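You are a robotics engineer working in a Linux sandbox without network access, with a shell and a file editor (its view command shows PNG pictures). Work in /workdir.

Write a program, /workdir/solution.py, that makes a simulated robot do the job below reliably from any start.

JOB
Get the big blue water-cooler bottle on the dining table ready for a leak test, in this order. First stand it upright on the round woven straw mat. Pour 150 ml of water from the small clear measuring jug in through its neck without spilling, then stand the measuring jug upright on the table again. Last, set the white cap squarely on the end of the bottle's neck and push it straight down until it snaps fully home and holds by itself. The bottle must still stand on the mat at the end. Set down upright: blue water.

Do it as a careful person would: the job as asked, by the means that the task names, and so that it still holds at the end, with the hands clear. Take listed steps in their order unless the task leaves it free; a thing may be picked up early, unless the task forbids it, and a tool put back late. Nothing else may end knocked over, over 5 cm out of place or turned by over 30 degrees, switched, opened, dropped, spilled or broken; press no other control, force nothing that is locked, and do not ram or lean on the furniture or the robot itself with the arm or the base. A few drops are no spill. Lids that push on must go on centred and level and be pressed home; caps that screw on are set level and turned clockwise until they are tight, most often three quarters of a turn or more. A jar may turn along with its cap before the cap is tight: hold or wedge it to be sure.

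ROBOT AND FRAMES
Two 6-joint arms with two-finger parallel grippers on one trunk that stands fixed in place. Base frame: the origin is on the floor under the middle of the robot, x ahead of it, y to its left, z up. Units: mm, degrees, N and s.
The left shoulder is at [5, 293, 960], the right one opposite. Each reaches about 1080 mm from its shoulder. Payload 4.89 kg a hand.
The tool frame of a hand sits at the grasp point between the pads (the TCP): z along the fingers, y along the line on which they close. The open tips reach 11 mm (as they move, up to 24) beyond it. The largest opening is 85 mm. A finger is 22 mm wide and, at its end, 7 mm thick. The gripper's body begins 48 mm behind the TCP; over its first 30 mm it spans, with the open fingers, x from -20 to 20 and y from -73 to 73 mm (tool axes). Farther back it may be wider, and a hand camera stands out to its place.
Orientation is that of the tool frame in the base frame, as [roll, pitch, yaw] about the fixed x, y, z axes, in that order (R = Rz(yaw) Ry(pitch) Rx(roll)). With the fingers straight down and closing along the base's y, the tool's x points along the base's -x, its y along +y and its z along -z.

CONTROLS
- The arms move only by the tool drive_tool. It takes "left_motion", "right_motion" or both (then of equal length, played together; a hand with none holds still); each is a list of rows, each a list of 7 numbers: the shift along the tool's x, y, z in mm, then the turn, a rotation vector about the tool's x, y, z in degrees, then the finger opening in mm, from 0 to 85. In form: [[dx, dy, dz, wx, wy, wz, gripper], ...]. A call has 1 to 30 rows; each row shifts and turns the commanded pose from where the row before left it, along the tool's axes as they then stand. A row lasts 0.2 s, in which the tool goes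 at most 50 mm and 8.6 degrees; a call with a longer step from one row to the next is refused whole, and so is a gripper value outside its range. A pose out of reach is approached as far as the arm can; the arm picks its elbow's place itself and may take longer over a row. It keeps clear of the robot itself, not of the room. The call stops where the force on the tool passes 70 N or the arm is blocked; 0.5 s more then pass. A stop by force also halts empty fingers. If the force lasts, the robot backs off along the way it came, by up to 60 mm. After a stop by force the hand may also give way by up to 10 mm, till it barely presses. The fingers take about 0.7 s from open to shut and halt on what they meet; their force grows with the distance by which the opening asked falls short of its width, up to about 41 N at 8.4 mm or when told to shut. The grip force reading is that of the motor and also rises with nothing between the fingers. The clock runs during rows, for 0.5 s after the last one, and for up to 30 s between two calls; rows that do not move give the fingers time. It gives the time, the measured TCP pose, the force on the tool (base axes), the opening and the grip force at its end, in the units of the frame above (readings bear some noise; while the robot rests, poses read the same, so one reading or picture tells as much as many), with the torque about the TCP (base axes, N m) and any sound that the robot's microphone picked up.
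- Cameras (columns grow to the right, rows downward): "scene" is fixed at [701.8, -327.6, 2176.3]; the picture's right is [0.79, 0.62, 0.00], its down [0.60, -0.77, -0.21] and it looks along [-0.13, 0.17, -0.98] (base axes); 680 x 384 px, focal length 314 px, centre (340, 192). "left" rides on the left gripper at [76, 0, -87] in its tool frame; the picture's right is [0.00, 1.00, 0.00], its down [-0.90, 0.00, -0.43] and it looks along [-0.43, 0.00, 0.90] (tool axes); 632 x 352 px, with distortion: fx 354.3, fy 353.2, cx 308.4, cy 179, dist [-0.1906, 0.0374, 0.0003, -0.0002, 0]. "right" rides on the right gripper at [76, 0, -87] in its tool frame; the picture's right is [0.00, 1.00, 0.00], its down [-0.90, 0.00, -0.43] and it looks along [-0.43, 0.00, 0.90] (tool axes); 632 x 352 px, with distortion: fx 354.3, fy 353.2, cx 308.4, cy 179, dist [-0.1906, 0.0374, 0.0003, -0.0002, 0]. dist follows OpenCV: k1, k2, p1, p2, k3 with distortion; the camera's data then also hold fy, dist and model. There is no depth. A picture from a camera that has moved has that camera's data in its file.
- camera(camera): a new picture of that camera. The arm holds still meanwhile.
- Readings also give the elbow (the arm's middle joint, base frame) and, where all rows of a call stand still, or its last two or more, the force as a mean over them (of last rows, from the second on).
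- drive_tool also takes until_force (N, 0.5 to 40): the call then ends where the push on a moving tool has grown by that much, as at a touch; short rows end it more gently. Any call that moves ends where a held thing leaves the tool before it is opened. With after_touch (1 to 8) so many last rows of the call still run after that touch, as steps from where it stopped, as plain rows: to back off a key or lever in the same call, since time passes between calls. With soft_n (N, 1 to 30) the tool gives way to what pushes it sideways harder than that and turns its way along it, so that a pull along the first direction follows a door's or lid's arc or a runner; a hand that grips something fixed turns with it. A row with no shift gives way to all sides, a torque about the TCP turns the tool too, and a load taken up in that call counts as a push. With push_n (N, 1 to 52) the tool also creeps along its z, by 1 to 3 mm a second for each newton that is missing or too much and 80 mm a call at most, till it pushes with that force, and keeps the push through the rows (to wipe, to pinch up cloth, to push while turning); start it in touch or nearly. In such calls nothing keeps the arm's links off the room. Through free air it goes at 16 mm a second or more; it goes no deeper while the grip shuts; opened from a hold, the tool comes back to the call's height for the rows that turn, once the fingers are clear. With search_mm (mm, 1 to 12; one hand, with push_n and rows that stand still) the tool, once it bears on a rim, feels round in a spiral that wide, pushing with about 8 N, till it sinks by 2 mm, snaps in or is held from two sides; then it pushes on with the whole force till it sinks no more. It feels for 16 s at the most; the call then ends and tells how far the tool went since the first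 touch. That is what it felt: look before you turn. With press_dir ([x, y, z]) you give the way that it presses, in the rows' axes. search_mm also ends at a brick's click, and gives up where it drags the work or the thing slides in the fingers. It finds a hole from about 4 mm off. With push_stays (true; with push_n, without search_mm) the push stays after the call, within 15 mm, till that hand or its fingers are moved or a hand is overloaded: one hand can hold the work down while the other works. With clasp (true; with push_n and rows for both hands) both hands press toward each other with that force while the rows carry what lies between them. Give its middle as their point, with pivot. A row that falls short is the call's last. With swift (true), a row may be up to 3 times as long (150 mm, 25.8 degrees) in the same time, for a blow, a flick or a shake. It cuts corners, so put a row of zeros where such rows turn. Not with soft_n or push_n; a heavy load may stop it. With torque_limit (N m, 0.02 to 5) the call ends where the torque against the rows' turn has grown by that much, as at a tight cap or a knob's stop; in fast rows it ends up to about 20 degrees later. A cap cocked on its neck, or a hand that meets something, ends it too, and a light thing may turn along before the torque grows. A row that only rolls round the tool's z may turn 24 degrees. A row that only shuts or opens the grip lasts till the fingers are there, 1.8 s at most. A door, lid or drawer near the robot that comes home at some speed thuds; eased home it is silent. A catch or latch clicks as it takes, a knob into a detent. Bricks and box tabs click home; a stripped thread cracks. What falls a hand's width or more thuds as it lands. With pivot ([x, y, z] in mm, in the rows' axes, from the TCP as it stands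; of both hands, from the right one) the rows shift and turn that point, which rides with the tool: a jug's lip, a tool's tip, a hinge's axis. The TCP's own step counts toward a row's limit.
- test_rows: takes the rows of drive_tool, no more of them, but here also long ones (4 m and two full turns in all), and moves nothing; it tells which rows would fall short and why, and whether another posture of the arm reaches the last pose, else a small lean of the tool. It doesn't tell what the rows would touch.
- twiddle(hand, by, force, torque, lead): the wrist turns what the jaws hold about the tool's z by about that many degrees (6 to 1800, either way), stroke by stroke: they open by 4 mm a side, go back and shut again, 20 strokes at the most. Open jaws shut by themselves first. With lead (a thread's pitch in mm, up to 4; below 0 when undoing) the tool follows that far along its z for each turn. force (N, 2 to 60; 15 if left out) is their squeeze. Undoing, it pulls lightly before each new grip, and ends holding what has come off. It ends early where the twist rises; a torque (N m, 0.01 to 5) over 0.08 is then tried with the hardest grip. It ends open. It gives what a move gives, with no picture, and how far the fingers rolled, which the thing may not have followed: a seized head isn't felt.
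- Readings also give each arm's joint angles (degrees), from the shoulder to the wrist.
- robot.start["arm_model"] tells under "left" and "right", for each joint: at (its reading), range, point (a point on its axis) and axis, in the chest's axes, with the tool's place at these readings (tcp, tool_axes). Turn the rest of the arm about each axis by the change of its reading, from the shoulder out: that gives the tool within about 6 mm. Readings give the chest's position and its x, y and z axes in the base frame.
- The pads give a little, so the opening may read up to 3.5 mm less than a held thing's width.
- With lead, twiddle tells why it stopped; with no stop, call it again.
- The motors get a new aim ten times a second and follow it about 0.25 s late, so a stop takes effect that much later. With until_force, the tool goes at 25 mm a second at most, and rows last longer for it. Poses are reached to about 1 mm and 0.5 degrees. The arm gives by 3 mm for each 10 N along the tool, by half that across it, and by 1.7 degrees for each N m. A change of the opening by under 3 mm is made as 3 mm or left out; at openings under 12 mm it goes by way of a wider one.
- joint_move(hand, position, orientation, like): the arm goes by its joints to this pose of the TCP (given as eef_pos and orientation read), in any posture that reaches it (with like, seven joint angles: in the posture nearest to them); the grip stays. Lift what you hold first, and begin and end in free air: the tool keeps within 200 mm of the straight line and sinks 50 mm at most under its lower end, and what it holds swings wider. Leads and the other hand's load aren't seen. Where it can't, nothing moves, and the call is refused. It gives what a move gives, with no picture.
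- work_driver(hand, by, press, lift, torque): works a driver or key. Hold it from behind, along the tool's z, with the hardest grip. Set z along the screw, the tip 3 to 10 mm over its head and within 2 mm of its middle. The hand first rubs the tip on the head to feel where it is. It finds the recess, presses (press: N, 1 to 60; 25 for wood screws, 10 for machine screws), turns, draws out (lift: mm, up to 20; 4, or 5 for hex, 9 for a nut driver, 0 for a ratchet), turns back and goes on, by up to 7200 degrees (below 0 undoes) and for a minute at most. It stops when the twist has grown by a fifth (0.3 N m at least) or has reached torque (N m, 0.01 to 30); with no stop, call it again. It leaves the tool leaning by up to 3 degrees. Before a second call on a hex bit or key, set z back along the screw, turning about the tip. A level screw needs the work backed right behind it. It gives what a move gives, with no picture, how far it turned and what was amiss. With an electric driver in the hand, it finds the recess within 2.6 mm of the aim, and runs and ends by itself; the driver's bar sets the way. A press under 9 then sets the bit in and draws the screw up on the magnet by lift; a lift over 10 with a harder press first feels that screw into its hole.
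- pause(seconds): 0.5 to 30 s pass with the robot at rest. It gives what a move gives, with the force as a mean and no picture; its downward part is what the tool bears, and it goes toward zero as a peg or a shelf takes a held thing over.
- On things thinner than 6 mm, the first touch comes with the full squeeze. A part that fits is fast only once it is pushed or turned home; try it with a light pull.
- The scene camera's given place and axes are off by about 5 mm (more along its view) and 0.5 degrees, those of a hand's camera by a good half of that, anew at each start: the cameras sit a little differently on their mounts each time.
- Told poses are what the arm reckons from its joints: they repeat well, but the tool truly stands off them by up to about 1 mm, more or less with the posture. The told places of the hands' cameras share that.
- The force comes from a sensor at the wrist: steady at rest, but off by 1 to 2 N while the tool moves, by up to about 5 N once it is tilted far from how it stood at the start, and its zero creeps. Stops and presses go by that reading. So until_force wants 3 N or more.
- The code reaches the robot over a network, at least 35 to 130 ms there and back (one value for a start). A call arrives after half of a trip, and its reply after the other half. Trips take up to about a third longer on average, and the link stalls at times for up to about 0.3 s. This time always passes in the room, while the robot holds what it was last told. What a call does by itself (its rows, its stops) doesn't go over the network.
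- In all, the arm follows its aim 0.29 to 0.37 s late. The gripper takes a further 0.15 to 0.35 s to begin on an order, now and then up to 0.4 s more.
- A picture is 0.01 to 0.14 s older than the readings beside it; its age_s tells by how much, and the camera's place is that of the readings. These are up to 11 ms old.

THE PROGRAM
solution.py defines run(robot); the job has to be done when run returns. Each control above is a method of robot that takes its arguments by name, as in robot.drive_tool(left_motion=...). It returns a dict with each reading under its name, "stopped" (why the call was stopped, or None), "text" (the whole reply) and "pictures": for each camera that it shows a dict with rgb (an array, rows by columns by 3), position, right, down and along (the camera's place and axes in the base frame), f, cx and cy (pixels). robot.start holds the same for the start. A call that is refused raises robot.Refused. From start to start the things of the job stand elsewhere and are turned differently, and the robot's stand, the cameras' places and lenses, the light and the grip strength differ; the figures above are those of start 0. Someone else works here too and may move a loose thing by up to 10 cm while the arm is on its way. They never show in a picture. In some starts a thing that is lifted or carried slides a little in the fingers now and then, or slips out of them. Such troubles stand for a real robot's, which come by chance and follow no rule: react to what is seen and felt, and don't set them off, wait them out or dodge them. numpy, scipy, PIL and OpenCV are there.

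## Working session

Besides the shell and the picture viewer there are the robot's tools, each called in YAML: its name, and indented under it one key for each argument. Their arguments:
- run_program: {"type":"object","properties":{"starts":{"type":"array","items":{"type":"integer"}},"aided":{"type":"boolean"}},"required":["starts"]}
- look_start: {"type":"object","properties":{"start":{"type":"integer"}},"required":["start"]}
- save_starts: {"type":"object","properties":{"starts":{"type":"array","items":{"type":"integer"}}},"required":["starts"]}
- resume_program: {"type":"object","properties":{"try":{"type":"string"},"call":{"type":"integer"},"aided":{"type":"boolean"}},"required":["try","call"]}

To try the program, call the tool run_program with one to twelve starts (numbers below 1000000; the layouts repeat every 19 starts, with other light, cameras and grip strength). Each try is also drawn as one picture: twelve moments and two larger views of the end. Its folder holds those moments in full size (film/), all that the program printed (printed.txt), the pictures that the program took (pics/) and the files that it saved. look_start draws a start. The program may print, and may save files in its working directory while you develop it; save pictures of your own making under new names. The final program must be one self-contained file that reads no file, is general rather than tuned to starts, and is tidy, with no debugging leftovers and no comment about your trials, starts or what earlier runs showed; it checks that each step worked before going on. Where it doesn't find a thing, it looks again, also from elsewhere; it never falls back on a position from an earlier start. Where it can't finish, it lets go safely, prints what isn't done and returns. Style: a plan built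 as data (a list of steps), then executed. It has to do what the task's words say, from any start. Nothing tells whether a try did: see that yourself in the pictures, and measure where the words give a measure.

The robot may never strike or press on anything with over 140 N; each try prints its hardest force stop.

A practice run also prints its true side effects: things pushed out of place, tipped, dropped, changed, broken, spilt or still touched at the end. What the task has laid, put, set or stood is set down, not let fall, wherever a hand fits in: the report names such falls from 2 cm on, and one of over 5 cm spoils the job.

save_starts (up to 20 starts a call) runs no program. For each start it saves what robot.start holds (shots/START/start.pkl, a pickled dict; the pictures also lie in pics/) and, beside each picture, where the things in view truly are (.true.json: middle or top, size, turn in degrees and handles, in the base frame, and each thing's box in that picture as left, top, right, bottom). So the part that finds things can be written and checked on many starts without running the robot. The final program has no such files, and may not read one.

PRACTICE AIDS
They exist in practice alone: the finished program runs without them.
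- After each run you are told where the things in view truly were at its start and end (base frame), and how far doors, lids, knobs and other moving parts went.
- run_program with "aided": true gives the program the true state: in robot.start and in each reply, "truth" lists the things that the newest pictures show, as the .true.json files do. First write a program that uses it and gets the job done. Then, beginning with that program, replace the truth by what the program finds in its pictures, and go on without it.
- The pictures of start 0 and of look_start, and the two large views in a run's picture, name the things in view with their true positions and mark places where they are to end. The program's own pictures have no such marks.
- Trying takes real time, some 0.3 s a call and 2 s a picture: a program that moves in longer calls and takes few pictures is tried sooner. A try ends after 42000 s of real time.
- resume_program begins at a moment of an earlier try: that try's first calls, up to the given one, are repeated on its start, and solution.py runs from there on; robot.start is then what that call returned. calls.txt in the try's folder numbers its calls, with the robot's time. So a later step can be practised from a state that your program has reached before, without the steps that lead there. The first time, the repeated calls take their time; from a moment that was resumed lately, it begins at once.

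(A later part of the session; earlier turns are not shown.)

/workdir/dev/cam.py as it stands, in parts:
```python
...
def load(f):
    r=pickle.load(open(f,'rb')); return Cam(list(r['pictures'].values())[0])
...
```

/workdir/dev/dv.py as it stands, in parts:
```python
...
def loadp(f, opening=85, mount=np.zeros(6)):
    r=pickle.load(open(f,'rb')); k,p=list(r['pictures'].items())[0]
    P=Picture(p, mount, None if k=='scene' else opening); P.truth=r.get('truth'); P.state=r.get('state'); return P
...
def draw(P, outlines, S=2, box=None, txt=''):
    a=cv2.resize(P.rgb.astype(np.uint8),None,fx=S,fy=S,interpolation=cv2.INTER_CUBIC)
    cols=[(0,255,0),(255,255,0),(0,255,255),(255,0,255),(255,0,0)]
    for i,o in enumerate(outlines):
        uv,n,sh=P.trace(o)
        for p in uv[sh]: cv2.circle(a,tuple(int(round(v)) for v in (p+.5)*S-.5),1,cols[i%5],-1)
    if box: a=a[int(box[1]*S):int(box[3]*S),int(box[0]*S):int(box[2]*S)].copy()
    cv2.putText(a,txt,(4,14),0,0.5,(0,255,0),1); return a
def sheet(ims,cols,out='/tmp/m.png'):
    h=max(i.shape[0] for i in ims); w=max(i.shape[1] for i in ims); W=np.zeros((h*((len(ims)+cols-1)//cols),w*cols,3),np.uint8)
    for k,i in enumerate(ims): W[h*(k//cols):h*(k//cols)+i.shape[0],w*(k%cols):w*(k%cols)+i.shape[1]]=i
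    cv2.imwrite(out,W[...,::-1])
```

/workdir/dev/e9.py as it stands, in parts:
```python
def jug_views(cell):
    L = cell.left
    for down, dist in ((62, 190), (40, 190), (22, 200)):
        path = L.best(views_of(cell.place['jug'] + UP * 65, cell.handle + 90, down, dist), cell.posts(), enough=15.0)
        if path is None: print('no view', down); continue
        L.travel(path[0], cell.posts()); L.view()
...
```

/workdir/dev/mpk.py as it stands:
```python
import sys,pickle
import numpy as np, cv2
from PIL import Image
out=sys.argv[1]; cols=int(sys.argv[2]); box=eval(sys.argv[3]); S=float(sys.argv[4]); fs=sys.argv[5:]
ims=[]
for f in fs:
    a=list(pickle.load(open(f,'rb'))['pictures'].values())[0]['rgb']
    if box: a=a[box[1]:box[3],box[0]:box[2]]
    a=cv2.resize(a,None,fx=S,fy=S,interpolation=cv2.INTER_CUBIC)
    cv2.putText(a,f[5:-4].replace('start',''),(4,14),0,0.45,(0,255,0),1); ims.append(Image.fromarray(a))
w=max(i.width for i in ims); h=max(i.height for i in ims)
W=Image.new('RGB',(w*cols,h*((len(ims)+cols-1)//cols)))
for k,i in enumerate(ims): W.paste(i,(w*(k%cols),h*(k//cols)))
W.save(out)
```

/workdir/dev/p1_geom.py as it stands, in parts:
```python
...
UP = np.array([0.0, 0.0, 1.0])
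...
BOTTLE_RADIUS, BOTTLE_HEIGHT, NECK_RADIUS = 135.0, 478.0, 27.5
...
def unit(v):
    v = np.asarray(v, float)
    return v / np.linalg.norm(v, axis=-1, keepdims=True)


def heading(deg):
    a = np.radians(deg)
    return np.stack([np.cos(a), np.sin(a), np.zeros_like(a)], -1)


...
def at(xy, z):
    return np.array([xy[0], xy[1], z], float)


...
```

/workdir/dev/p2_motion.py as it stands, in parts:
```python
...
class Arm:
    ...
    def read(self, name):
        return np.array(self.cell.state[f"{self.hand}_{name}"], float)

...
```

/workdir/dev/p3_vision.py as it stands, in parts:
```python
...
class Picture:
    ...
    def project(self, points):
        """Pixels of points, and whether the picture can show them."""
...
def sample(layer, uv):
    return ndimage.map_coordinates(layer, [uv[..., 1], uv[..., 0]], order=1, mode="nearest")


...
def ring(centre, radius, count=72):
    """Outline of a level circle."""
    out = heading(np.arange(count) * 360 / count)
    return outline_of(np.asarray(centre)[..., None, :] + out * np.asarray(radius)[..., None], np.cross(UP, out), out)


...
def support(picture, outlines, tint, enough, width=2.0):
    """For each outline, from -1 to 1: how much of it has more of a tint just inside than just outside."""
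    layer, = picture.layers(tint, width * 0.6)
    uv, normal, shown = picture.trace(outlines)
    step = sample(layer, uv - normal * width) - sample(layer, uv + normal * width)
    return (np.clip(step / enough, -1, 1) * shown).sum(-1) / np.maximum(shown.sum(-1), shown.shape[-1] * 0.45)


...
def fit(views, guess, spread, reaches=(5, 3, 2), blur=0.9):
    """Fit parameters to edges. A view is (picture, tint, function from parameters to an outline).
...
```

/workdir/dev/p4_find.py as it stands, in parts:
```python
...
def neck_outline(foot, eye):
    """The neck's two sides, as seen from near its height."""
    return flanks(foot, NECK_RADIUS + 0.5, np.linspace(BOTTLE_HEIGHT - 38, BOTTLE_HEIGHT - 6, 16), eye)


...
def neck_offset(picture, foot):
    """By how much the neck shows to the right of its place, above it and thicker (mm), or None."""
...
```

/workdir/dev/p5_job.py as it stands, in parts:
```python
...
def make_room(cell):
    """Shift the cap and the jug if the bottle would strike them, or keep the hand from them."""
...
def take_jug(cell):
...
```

run_program:
  starts: [3,6,7,18]
  aided: true

```text
start 3: the program crashed; ended at 121 s after 49 calls; force stops 0; side effects: none; picture: runs/011_start3/film.png
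truly, at the start (base frame, mm): five-gallon water jug middle [664.0, -179.0, 994.0], turned -104.0 degrees; woven place mat middle [641.0, 235.0, 757.0], turned 76.0 degrees; measuring jug middle [535.0, 507.0, 818.0], turned -118.0 degrees; dining table top [650.0, 50.0, 755.0], turned 90.0 degrees
truly, at the end (base frame, mm): five-gallon water jug middle [641.0, 229.0, 998.0], turned -104.0 degrees; woven place mat middle [641.0, 235.0, 757.0], turned 76.0 degrees; measuring jug middle [535.0, 507.0, 818.0], turned -118.0 degrees; dining table top [650.0, 50.0, 755.0], turned 90.0 degrees
find_things call 1 t 0.0 wall 3 {'bottle': [-1.1, -2.9], 'mat': [-4.5, -3.6], 'jug': [-6.0, -1.8]}
true_camera call 8 t 20.8 wall 32 {'bottle': [-1.1, -2.9], 'mat': [-4.5, -3.6], 'cap': [1.0, -1.9], 'jug': [-6.0, -1.8]}
    mount [-0.1  1.7  4.2  1.   0.2  0.6]
       55.4 ["stopped in row 12 (left hand): the force on the tool changed by as much as was asked; the commanded pose now lies on the row's line, as far along as the tool got"]
make_room call 24 t 58.9 wall 89 {'bottle': [-1.1, -2.9], 'mat': [4.0, -4.2], 'cap': [-29.0, 238.1], 'jug': [1.5, -1.0]}
no view 22
jug_views call 28 t 65.2 wall 99 {'bottle': [-1.1, -2.9], 'mat': [4.0, -4.2], 'cap': [0.0, 0.1], 'jug': [1.5, -1.0]}
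       94.3 ["stopped in row 12 (right hand): the force on the tool changed by as much as was asked; the commanded pose now lies on the row's line, as far along as the tool got"]
place_bottle call 41 t 98.2 wall 152 {'bottle': [4.2, 2.8], 'mat': [4.0, -3.9], 'jug': [1.5, -1.0]}
gauge_neck call 47 t 115.4 wall 174 {'bottle': [2.4, -1.3], 'mat': [4.0, -3.9], 'jug': [1.5, -1.0]}
Traceback (most recent call last):
  File "solution.py", line 1273, in run
    step(cell, f)
    ~~~~^^^^^^^^^
  File "solution.py", line 1241, in step
    f(cell)
    ~^^^^^^
  File "solution.py", line 985, in watch_neck
    raise Trouble("the neck is not where it was measured", gauge_neck)
<run_path>.Trouble: the neck is not where it was measured

start 6: the program ran to its end; ended at 164 s after 67 calls; force stops 0; side effects: water jug/cap is still touched; picture: runs/011_start6/film.png
truly, at the start (base frame, mm): five-gallon water jug middle [568.0, -312.0, 994.0], turned 95.0 degrees; woven place mat middle [766.0, 38.0, 757.0], turned -27.0 degrees; measuring jug middle [535.0, 363.0, 818.0], turned 128.0 degrees; dining table top [650.0, 100.0, 755.0], turned 90.0 degrees
truly, at the end (base frame, mm): five-gallon water jug middle [770.0, 33.0, 998.0], turned 95.0 degrees; woven place mat middle [766.0, 38.0, 757.0], turned -27.0 degrees; measuring jug middle [534.0, 364.0, 818.0], turned 127.0 degrees; water jug cap middle [770.0, 34.0, 1292.0], turned 90.0 degrees
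find_things call 1 t 0.0 wall 2 {'bottle': [-1.5, 5.1], 'mat': [-5.7, 11.5], 'jug': [-8.9, 13.2]}
true_camera call 11 t 23.3 wall 36 {'bottle': [-1.5, 5.1], 'mat': [-5.7, 11.5], 'cap': [1.1, 0.8], 'jug': [-8.9, 13.2]}
    mount [ 0.7 -1.2 -4.8 -1.   0.3  0. ]
make_room call 16 t 37.3 wall 55 {'bottle': [-1.5, 5.1], 'mat': [3.2, 0.2], 'cap': [1.1, 0.8], 'jug': [-0.0, -0.4]}
no view 22
jug_views call 20 t 45.1 wall 65 {'bottle': [-1.5, 5.1], 'mat': [3.2, 0.2], 'cap': [1.1, 0.8], 'jug': [-0.0, -0.4]}
       76.5 ["stopped in row 12 (right hand): the force on the tool changed by as much as was asked; the commanded pose now lies on the row's line, as far along as the tool got"]
place_bottle call 33 t 80.3 wall 116 {'bottle': [0.9, 4.3], 'mat': [2.4, 0.0], 'cap': [1.1, 0.8], 'jug': [-0.0, -0.4]}
gauge_neck call 38 t 90.3 wall 131 {'bottle': [1.5, 1.2], 'mat': [2.4, 0.0], 'jug': [-0.0, -0.4]}
watch_neck call 40 t 95.9 wall 138 {'bottle': [1.5, 1.2], 'mat': [2.4, 0.0], 'jug': [-0.0, -0.4]}
    mount [-0.9  3.7 -1.   0.   0.   0. ]
take_jug call 47 t 113.5 wall 162 {'bottle': [1.5, 1.2], 'mat': [2.4, 0.0], 'cap': [1.1, 0.8]}
    volume 243.0687848826089
held_view call 48 t 113.5 wall 163 {'bottle': [1.5, 1.2], 'mat': [2.4, 0.0], 'cap': [1.1, 0.8]}
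bring_jug call 53 t 128.2 wall 222 {'bottle': [1.5, 1.2], 'mat': [2.4, 0.0]}
    slip [-0.2  0.  -0.6] [ 0.  -0.1  0. ]
    jug [ 853.8  -11.7 1292.7] {'name': 'measuring jug', 'centre': [854.0, -12.0, 1293.0], 'size': [133.0, 86.0, 125.0], 'yaw': -29.0, 'tilt': 54, 'foot_top_z': [1202.0, 1383.0], 'handles': [[878.0, -25.0, 1346.0]]}
       144.1 ["stopped in row 12 (left hand): the force on the tool changed by as much as was asked; the commanded pose now lies on the row's line, as far along as the tool got"]
return_jug call 59 t 147.6 wall 317 {'bottle': [1.5, 1.2], 'mat': [2.4, 0.0], 'jug': [-287.9, 348.9]}
take_cap call 64 t 158.7 wall 334 {'bottle': [1.5, 1.2], 'mat': [2.4, 0.0], 'jug': [1.1, -0.1]}
    cap t 158.7 [851.  250.7 869.6] [179.8 -45.1 -59.7] F [ 1.2 -0.4  0.2] M [ 7. 12. -5.] w 56.6 5.0
bring_cap call 67 t 163.4 wall 345 {'bottle': [1.5, 1.2], 'mat': [2.4, 0.0], 'jug': [1.1, -0.1]}

start 7: the program crashed; ended at 11 s after 6 calls; force stops 0; side effects: none; picture: runs/011_start7/film.png
truly, at the start (base frame, mm): five-gallon water jug middle [736.0, -382.0, 994.0], turned -92.0 degrees; woven place mat middle [552.0, 26.0, 757.0], turned 155.0 degrees; measuring jug middle [499.0, 394.0, 818.0], turned -127.0 degrees; dining table top [650.0, 50.0, 755.0], turned 90.0 degrees
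truly, at the end (base frame, mm): five-gallon water jug middle [736.0, -382.0, 994.0], turned -92.0 degrees; woven place mat middle [552.0, 26.0, 757.0], turned 155.0 degrees; measuring jug middle [499.0, 394.0, 818.0], turned -127.0 degrees; dining table top [650.0, 50.0, 755.0], turned 90.0 degrees; water jug cap middle [850.0, 200.0, 771.0], turned 90.0 degrees; white napkin middle [1048.0, 350.0, 756.0], its own corners [[1191.0, 180.0, 757.0], [1216.0, 482.0, 756.0], [913.0, 512.0, 758.0], [893.0, 214.0, 755.0]], 100% lying open
find_things call 1 t 0.0 wall 2 {'bottle': [3.9, -5.9], 'mat': [-0.3, -3.1], 'jug': [-1.5, -0.8]}
Traceback (most recent call last):
  File "solution.py", line 1273, in run
    step(cell, f)
    ~~~~^^^^^^^^^
  File "solution.py", line 1241, in step
    f(cell)
    ~^^^^^^
  File "solution.py", line 842, in true_camera
    picture, _ = cell.home_in(arm, "cap", lambda: [
                 ~~~~~~~~~~~~^^^^^^^^^^^^^^^^^^^^^^
  File "solution.py", line 809, in home_in
    raise Trouble(f"the {name} is out of the {arm.hand} hand's reach")
<run_path>.Trouble: the cap is out of the left hand's reach

start 18: the program ran to its end; ended at 195 s after 77 calls; force stops 0; side effects: spilled 45 ml or g; water jug/cap is still touched; something was spilt; picture: runs/011_start18/film.png
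truly, at the start (base frame, mm): five-gallon water jug middle [640.0, -108.0, 994.0], turned 9.0 degrees; woven place mat middle [596.0, 287.0, 757.0], turned 13.0 degrees; measuring jug middle [568.0, 529.0, 818.0], turned -34.0 degrees; dining table top [700.0, 50.0, 755.0], turned 90.0 degrees
truly, at the end (base frame, mm): five-gallon water jug middle [593.0, 284.0, 998.0], turned 9.0 degrees; woven place mat middle [596.0, 287.0, 757.0], turned 13.0 degrees; measuring jug middle [571.0, 547.0, 818.0], turned 13.0 degrees; dining table top [700.0, 50.0, 755.0], turned 90.0 degrees; water jug cap middle [592.0, 284.0, 1291.0], turned 78.0 degrees
 -2.9], 'mat': [-7.3, -1.9], 'jug': [-10.2, -1.1]}
true_camera call 8 t 20.9 wall 32 {'bottle': [-0.3, -2.9], 'mat': [-7.3, -1.9], 'cap': [0.1, -1.5], 'jug': [-10.2, -1.1]}
    mount [-0.5  0.7 -1.5 -1.   0.1 -1.5]
       56.1 ["stopped in row 11 (left hand): the force on the tool changed by as much as was asked; the commanded pose now lies on the row's line, as far along as the tool got"]
make_room call 24 t 60.0 wall 95 {'bottle': [-0.3, -2.9], 'mat': [2.1, -5.6], 'cap': [-29.9, 118.5], 'jug': [-0.1, -1.2]}
no view 22
jug_views call 28 t 70.2 wall 109 {'bottle': [-0.3, -2.9], 'mat': [2.1, -5.6], 'cap': [0.1, -2.5], 'jug': [-0.1, -1.2]}
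       100.2 ["stopped in row 3 (right hand): the force on the tool changed by as much as was asked; the commanded pose now lies on the row's line, as far along as the tool got"]
place_bottle call 41 t 104.9 wall 163 {'bottle': [0.2, 2.7], 'mat': [2.3, -5.1], 'jug': [-0.1, -1.2]}
gauge_neck call 46 t 118.8 wall 182 {'bottle': [0.4, -2.0], 'mat': [2.3, -5.1], 'jug': [-0.1, -1.2]}
watch_neck call 48 t 124.7 wall 189 {'bottle': [0.4, -2.0], 'mat': [2.3, -5.1], 'jug': [-0.1, -1.2]}
    mount [ 0.5 -0.6  0.1  0.   0.   0. ]
take_jug call 57 t 151.0 wall 228 {'bottle': [0.4, -2.0], 'mat': [2.3, -5.1], 'cap': [0.1, -2.5]}
    volume 211.6494876826117
held_view call 58 t 151.0 wall 228 {'bottle': [0.4, -2.0], 'mat': [2.3, -5.1], 'cap': [0.1, -2.5]}
bring_jug call 62 t 160.3 wall 333 {'bottle': [0.4, -2.0], 'mat': [2.3, -5.1]}
    slip [0.3 0.  0.4] [  0.  -14.6  -0. ]
    jug [ 696.7  255.9 1302. ] {'name': 'measuring jug', 'centre': [697.0, 256.0, 1302.0], 'size': [133.0, 86.0, 125.0], 'yaw': -14.0, 'tilt': 70, 'foot_top_z': [1218.0, 1386.0], 'handles': [[708.0, 253.0, 1360.0]]}
       173.6 ["stopped in row 11 (left hand): the force on the tool changed by as much as was asked; the commanded pose now lies on the row's line, as far along as the tool got"]
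       174.8 ["stopped in row 3 (left hand): the force on the tool changed by as much as was asked; the commanded pose now lies on the row's line, as far along as the tool got"]
return_jug call 69 t 178.7 wall 496 {'bottle': [0.4, -2.0], 'mat': [2.3, -5.1], 'jug': [-127.0, 277.8]}
take_cap call 74 t 190.9 wall 529 {'bottle': [0.4, -2.0], 'mat': [2.3, -5.1], 'jug': [-0.9, -3.4]}
    cap t 190.9 [869.6 319.6 869.3] [179.9 -44.9 -74.8] F [ 1.6  1.9 -0.4] M [-24.  10. -24.] w 57.0 5.0
bring_cap call 77 t 195.3 wall 546 {'bottle': [0.4, -2.0], 'mat': [2.3, -5.1], 'jug': [-0.9, -3.4]}
```

```bash
cd /workdir; ls runs/011_start18 runs/011_start3; sed -n 48,70p runs/011_start18/calls.txt; python3 dev/mpk.py /tmp/m.png 3 "None" 1 runs/011_start18/v*take_jug.pkl runs/011_start18/v*held*.pkl runs/011_start18/v*bring_jug.pkl runs/011_start6/v*held*.pkl runs/011_start6/v*bring_jug.pkl runs/011_start3/v*watch_neck.pkl runs/011_start6/v*bring_cap.pkl
```

```text
runs/011_start18:
calls.txt
film
film.png
pics
printed.txt
solution.py
st_001_find_things.pkl
st_008_true_camera.pkl
st_024_make_room.pkl
st_028_jug_views.pkl
st_041_place_bottle.pkl
st_046_gauge_neck.pkl
st_048_watch_neck.pkl
st_057_take_jug.pkl
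st_058_held_view.pkl
st_062_bring_jug.pkl
st_069_return_jug.pkl
st_074_take_cap.pkl
st_077_bring_cap.pkl
v01_scene_find_things.pkl
v02_left_true_camera.pkl
v03_left_true_camera.pkl
v04_left_true_camera.pkl
v05_left_make_room.pkl
v06_left_make_room.pkl
v07_scene_make_room.pkl
v08_left_make_room.pkl
v09_left_jug_views.pkl
v10_left_jug_views.pkl
v11_left_place_bottle.pkl
v12_right_place_bottle.pkl
v13_left_place_bottle.pkl
v14_left_gauge_neck.pkl
v15_left_gauge_neck.pkl
v16_right_watch_neck.pkl
v17_left_take_jug.pkl
v18_left_take_jug.pkl
v19_left_held_view.pkl
v20_right_bring_jug.pkl
v21_right_bring_jug.pkl
v22_left_take_cap.pkl
v23_left_bring_cap.pkl
v24_right_bring_cap.pkl

runs/011_start3:
calls.txt
film
film.png
pics
printed.txt
solution.py
st_001_find_things.pkl
st_008_true_camera.pkl
st_024_make_room.pkl
st_028_jug_views.pkl
st_041_place_bottle.pkl
st_047_gauge_neck.pkl
v01_scene_find_things.pkl
v02_left_true_camera.pkl
v03_left_true_camera.pkl
v04_left_true_camera.pkl
v05_left_make_room.pkl
v06_left_make_room.pkl
v07_scene_make_room.pkl
v08_left_make_room.pkl
v09_left_jug_views.pkl
v10_left_jug_views.pkl
v11_left_place_bottle.pkl
v12_right_place_bottle.pkl
v13_left_place_bottle.pkl
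v14_left_gauge_neck.pkl
v15_left_gauge_neck.pkl
v16_right_watch_neck.pkl
48 124.8 s camera
49 128.9 s drive_tool
50 133.1 s drive_tool
51 133.1 s camera
52 138.3 s drive_tool
53 142.8 s drive_tool
54 142.9 s camera
55 146.7 s drive_tool
56 148.1 s drive_tool
57 151.0 s drive_tool
58 151.1 s camera
59 154.1 s drive_tool
60 154.1 s camera
61 160.3 s drive_tool
62 160.3 s camera
63 165.2 s drive_tool
64 168.2 s drive_tool
65 170.9 s drive_tool
66 173.6 s drive_tool
67 174.8 s drive_tool
68 176.3 s drive_tool
69 178.7 s drive_tool
70 183.1 s drive_tool
```

View /tmp/m.png

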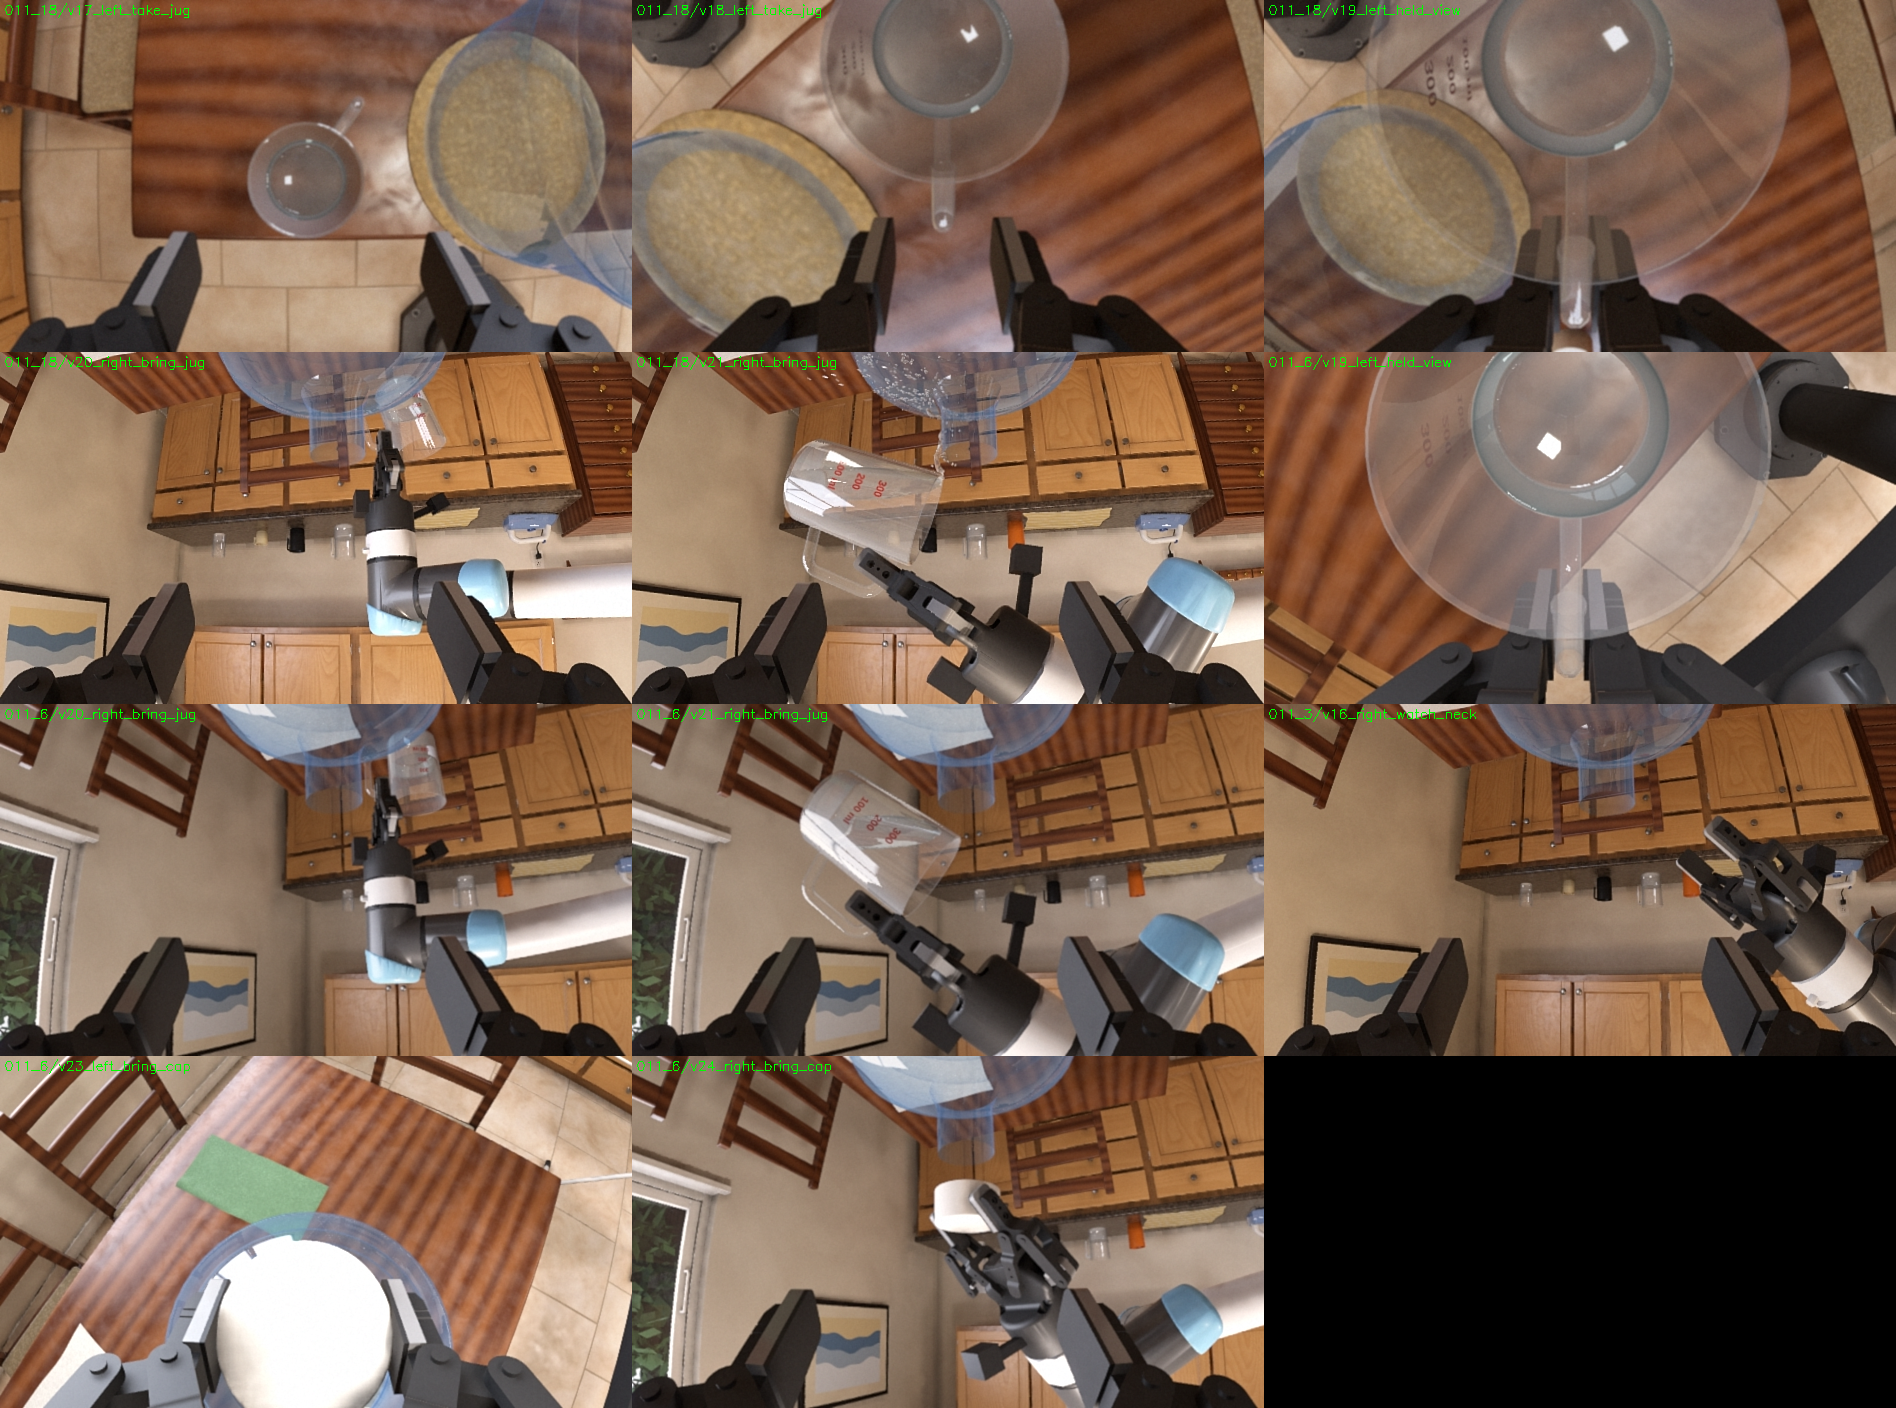

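View /workdir/runs/011_start18/film.png

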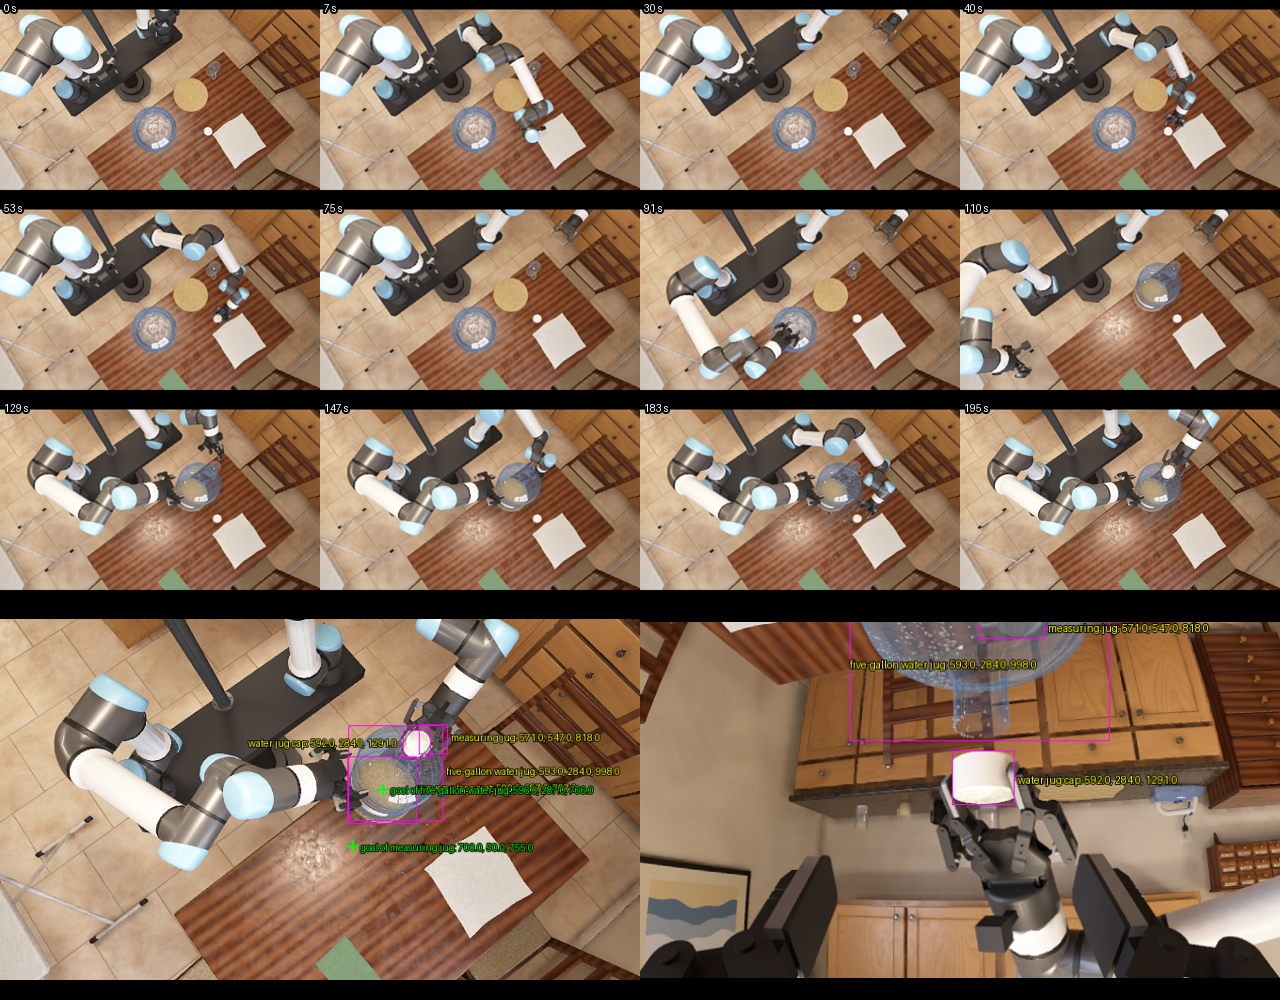

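```bash
cd /workdir; cat > /tmp/t5.py <<'E'
exec(open('/workdir/dev/dv.py').read())
f='runs/011_start3/v16_right_watch_neck.pkl'
P=loadp(f); c=pickle.load(open(f,'rb'))['cell']; foot=c['place']['bottle']
print(neck_offset(P,foot))
rim = ring(foot + UP * BOTTLE_HEIGHT, NECK_RADIUS, 48)
far = (rim[:, 0] - foot) @ unit((foot - P.eye) * [1, 1, 0]) > 10
o = np.concatenate([neck_outline(foot, P.eye), rim[far]]); outward=o[:,2:]-o[:,:1]
sh=lambda p: o + P.axes[0] * p[0] + UP * p[1] + outward * p[2]
p,s=fit([(P,'blue',sh)],[0,0,0],np.array([5,5,2]),(9,4,2)); print(p,s)
uv=P.project(foot+UP*478)[0]
ims=[draw(P,[sh([0,0,0]),sh(p)],5,(uv[0]-60,max(uv[1]-60,0),uv[0]+60,uv[1]+50))]
for f in sorted(glob.glob('runs/011_start*/v*jug_views.pkl')):
    P=loadp(f); ims.append(cv2.resize(P.rgb[20:330,140:480].astype(np.uint8),None,fx=1.76,fy=1.76,interpolation=cv2.INTER_CUBIC))
sheet(ims,3)
E
python3 /tmp/t5.py; cat runs/011_start7/calls.txt; python3 - <<'E'
import pickle,glob
for f in sorted(glob.glob('/workdir/runs/011_start7/v*.pkl')):
    d=pickle.load(open(f,'rb')); print(f,d['cell']['place'],d['state'].get('left_joint angles'),d['state'].get('right_joint angles'))
E
```

```text
[ 8.11 -2.54 -0.14]
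[ 8.11 -2.54 -0.14] 1.0
1 0.1 s camera
2 6.5 s drive_tool
3 6.5 s camera
4 10.4 s drive_tool
5 10.4 s camera
6 10.8 s camera
/workdir/runs/011_start7/v01_scene_find_things.pkl {} [25.6, 8.1, 0.0, 30.9, 39.0, 90.0, 25.6] [16.3, -3.7, 0.0, 43.4, 39.7, 90.0, 16.3]
/workdir/runs/011_start7/v02_left_true_camera.pkl {'bottle': array([ 739.92278936, -387.89633011,  755.        ]), 'mat': array([551.74268549,  22.87634589, 755.        ]), 'cap': array([849.33562519, 197.49822509, 755.        ]), 'jug': array([510.16216516, 410.01208131, 755.        ])} [24.8, 68.4, 0.0, 33.1, 83.6, 141.3, -67.5] [16.3, -3.7, 0.0, 43.4, 39.7, 90.0, 16.4]
/workdir/runs/011_start7/v03_left_true_camera.pkl {'bottle': array([ 739.92278936, -387.89633011,  755.        ]), 'mat': array([551.74268549,  22.87634589, 755.        ]), 'cap': array([851.75765599, 199.47644075, 755.        ]), 'jug': array([510.16216516, 410.01208131, 755.        ])} [11.7, 41.6, 0.0, 79.7, 142.5, 104.6, -147.2] [16.3, -3.7, 0.0, 43.3, 39.7, 90.0, 16.3]
/workdir/runs/011_start7/v04_scene_true_camera.pkl {'bottle': array([ 739.92278936, -387.89633011,  755.        ]), 'mat': array([551.74268549,  22.87634589, 755.        ]), 'cap': array([851.75765599, 199.47644075, 755.        ]), 'jug': array([510.16216516, 410.01208131, 755.        ])} [11.7, 41.6, 0.0, 79.7, 142.5, 104.6, -147.2] [16.3, -3.7, 0.0, 43.3, 39.7, 90.0, 16.3]
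```

View /tmp/m.png

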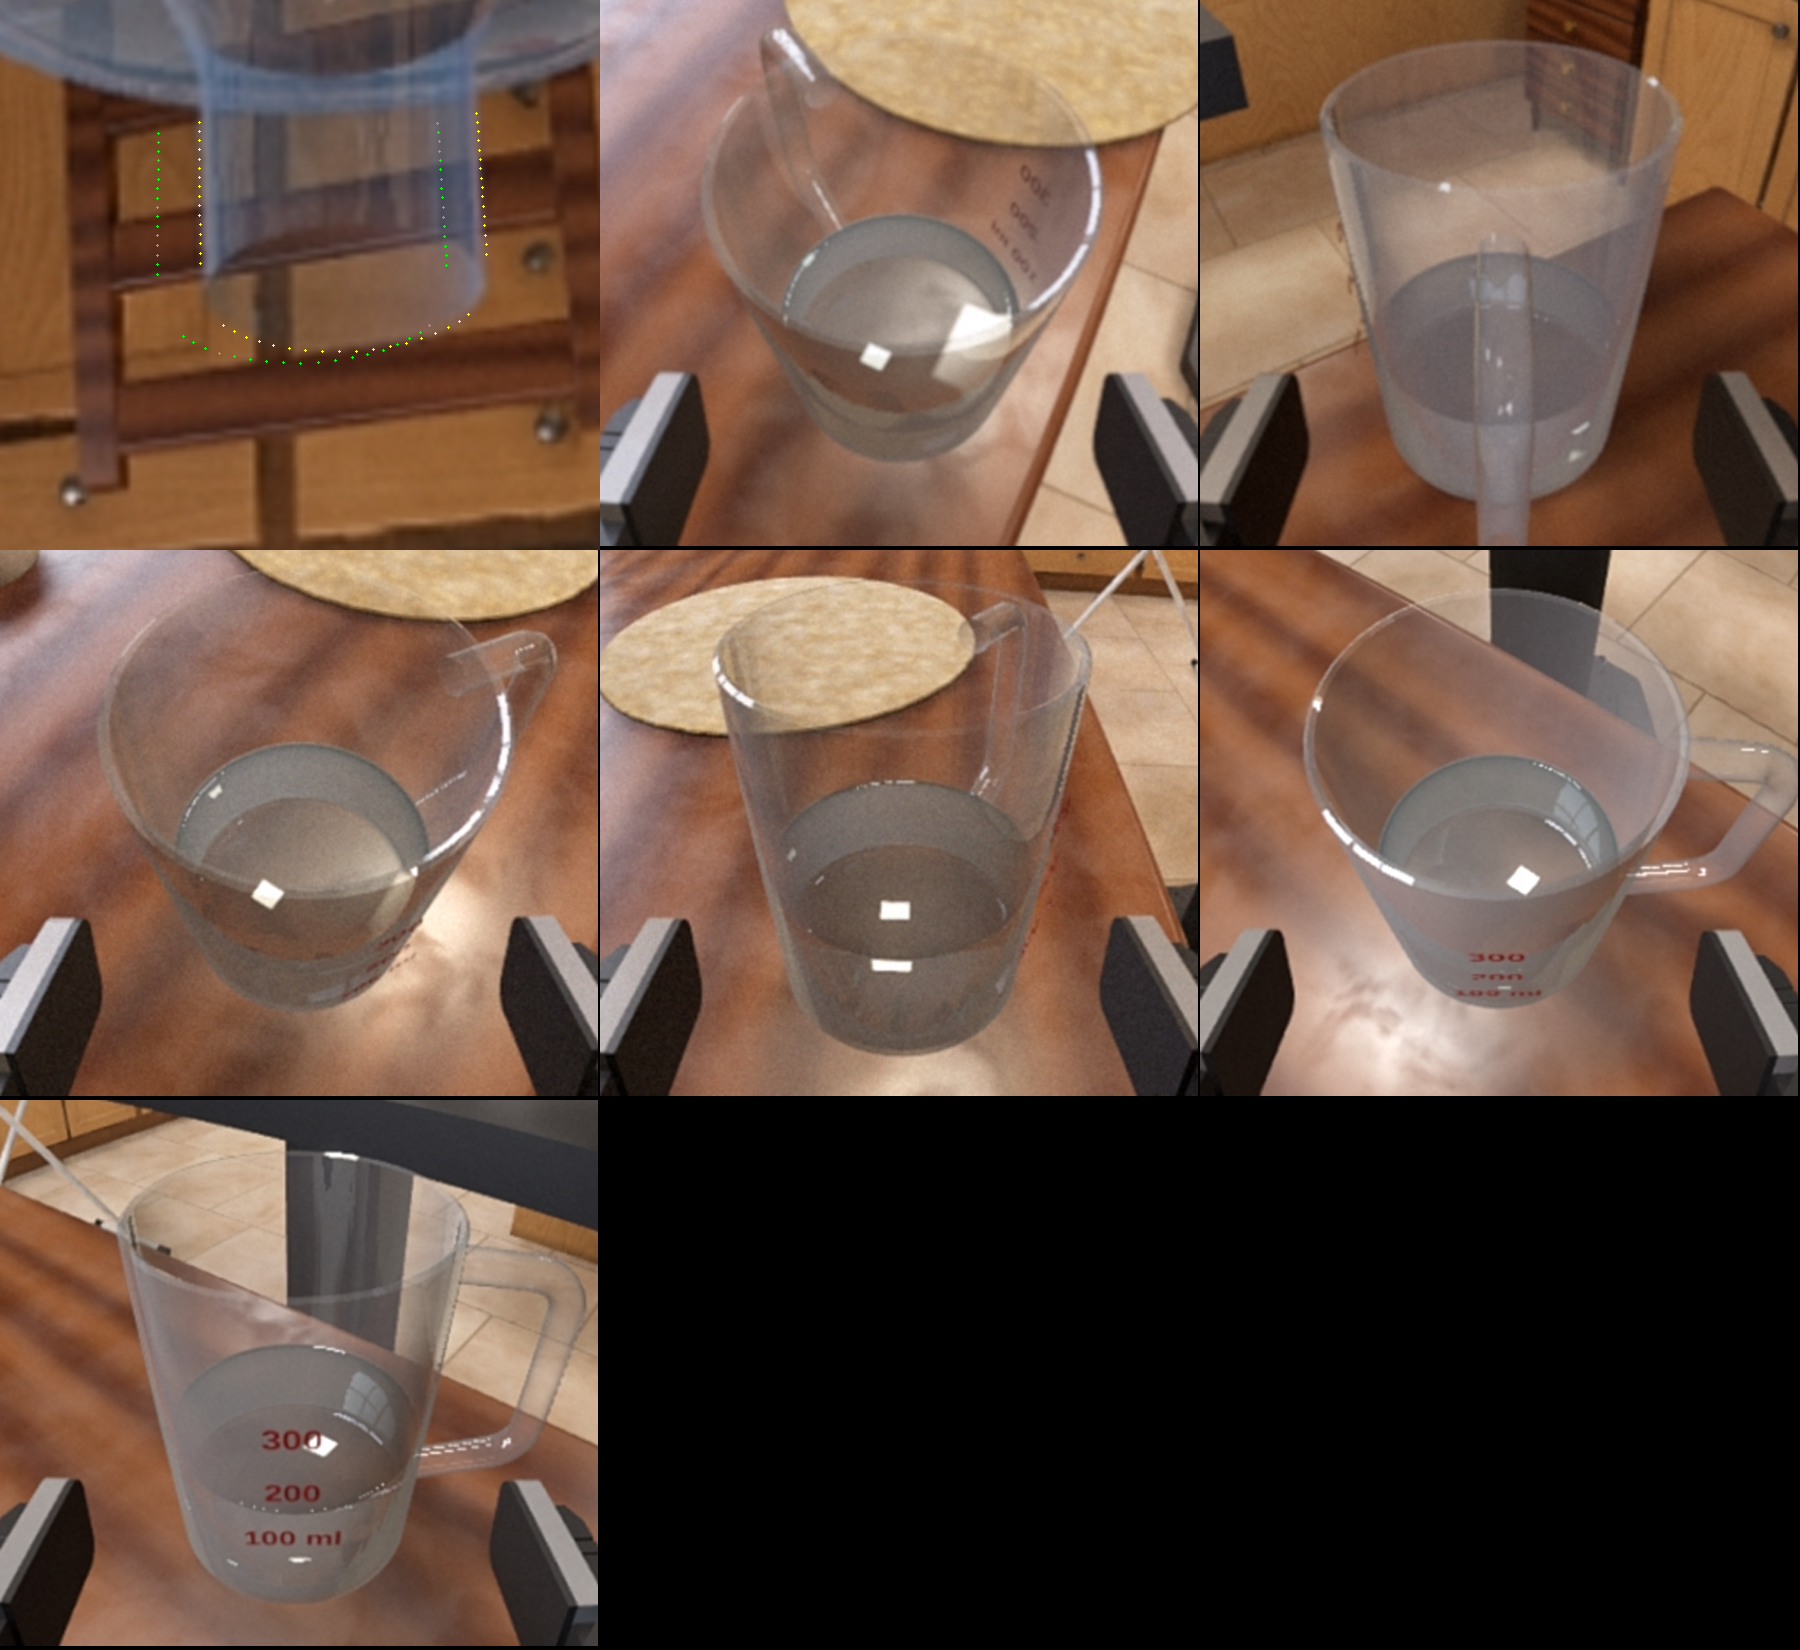

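```bash
cd /workdir; cat > /tmp/t6.py <<'E'
exec(open('/workdir/dev/dv.py').read())
ims=[]
for n in (3,6,18):
    fs=sorted(glob.glob(f'runs/011_start{n}/v*jug_views.pkl'))+sorted(glob.glob(f'runs/011_start{n}/v*make_room.pkl'))[:1]+sorted(glob.glob(f'runs/011_start{n}/v*take_jug.pkl'))[-1:]
    c=pickle.load(open(fs[0],'rb'))['cell']
    Ps=[loadp(f,None,c['mount'][0]) for f in fs]; foot=c['place']['jug']
    def arc(P,cen,r,lo=-2):
        o=ring(cen,r,120); d=unit((foot-P.eye)*[1,1,0]); keep=heading(np.arange(120)*3)@d>lo
        return o[keep] if P.axes[2][2]>-0.9 else o
    best=max(range(30,62),key=lambda z:sum(support(P,ring(foot+UP*z,40.3,60),'teal',.25) for P in Ps))
    w,s=fit([(P,'teal' ,lambda p,P=P:arc(P,p[:3],p[3],0)) for P in Ps],[*(foot+UP*best),40.3],30,(6,3,2)); 
    w2,s2=fit([(P,None ,lambda p,P=P:arc(P,p[:3],p[3],0)) for P in Ps],w,30,(3,2)); 
    print(n,'water',w-[0,0,755,0],s,w2-[0,0,755,0],s2)
    r,s=fit([(P,'blue',lambda p:ring(p[:3],p[3],120)) for P in Ps],[*at(w,880),44.6],30,(6,3,2)); print('  rim',r-[0,0,755,0],s)
    g=[(z,rr) for z in range(0,20) for rr in np.arange(34,42,.5)]
    sc=[sum(-support(P,arc(P,at(w,755+z),rr,0.2),'teal',.25) for P in Ps) for z,rr in g]; z,rr=g[np.argmax(sc)]
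    fl,s=fit([(P,None,lambda p,P=P:arc(P,at(w,p[0]),p[1],0.2)) for P in Ps],[755+z,rr],30,(3,2)); print('  floor',z,rr,fl-[755,0],s)
    for P in Ps[:2]:
        ims.append(draw(P,[ring(w[:3],w[3],120),ring(r[:3],r[3],120),ring(at(w,fl[0]),fl[1],120),ring(at(w,755),40,120)],2,(160,20,460,330)))
    if n==6:
        P=Ps[1]; red=(P.rgb[...,0]>P.rgb[...,1]*1.7)&(P.rgb[...,2]>P.rgb[...,1]*0.85)
        d=unit((P.eye-foot)*[1,1,0]); sd=np.cross(UP,d)
        for z in range(20,80):
            pts=at(w,755+z)+d*41.5+sd*np.linspace(-10,10,40)[:,None]; print(z,int(sample(np.float32(red),P.project(pts)[0]).sum()),end=' | ')
        print()
sheet(ims,3)
E
python3 /tmp/t6.py
```

```text
3 water [546.37 524.5   54.37  40.51] 0.9583333333333334 [546.18 524.56  54.57  40.31] 0.8583333333333333
  rim [546.25 524.48 125.18  45.35] 0.7111111111111111
  floor 19 39.0 [21.21 38.27] 0.7544642857142857
6 water [548.58 346.73  53.33  40.14] 0.9730538922155688 [548.85 346.4   52.77  40.33] 0.8283132530120482
  rim [549.2  346.37 125.45  44.9 ] 0.6322869955156951
  floor 19 38.5 [19.92 38.27] 0.6801242236024845
20 0 | 21 0 | 22 0 | 23 0 | 24 0 | 25 0 | 26 0 | 27 0 | 28 0 | 29 0 | 30 0 | 31 0 | 32 0 | 33 0 | 34 0 | 35 0 | 36 0 | 37 0 | 38 0 | 39 0 | 40 0 | 41 2 | 42 11 | 43 14 | 44 14 | 45 9 | 46 5 | 47 0 | 48 0 | 49 0 | 50 0 | 51 0 | 52 0 | 53 0 | 54 0 | 55 0 | 56 0 | 57 0 | 58 0 | 59 0 | 60 0 | 61 13 | 62 15 | 63 13 | 64 12 | 65 11 | 66 14 | 67 10 | 68 0 | 69 0 | 70 0 | 71 0 | 72 0 | 73 0 | 74 0 | 75 0 | 76 0 | 77 0 | 78 0 | 79 0 | 
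18 water [550.07 539.32  45.74  40.38] 0.9878048780487805 [549.83 539.25  46.16  40.25] 0.9085365853658537
  rim [550.15 539.37 125.98  45.49] 0.6938775510204082
  floor 19 38.0 [18.89 38.32] 0.6952380952380952
```

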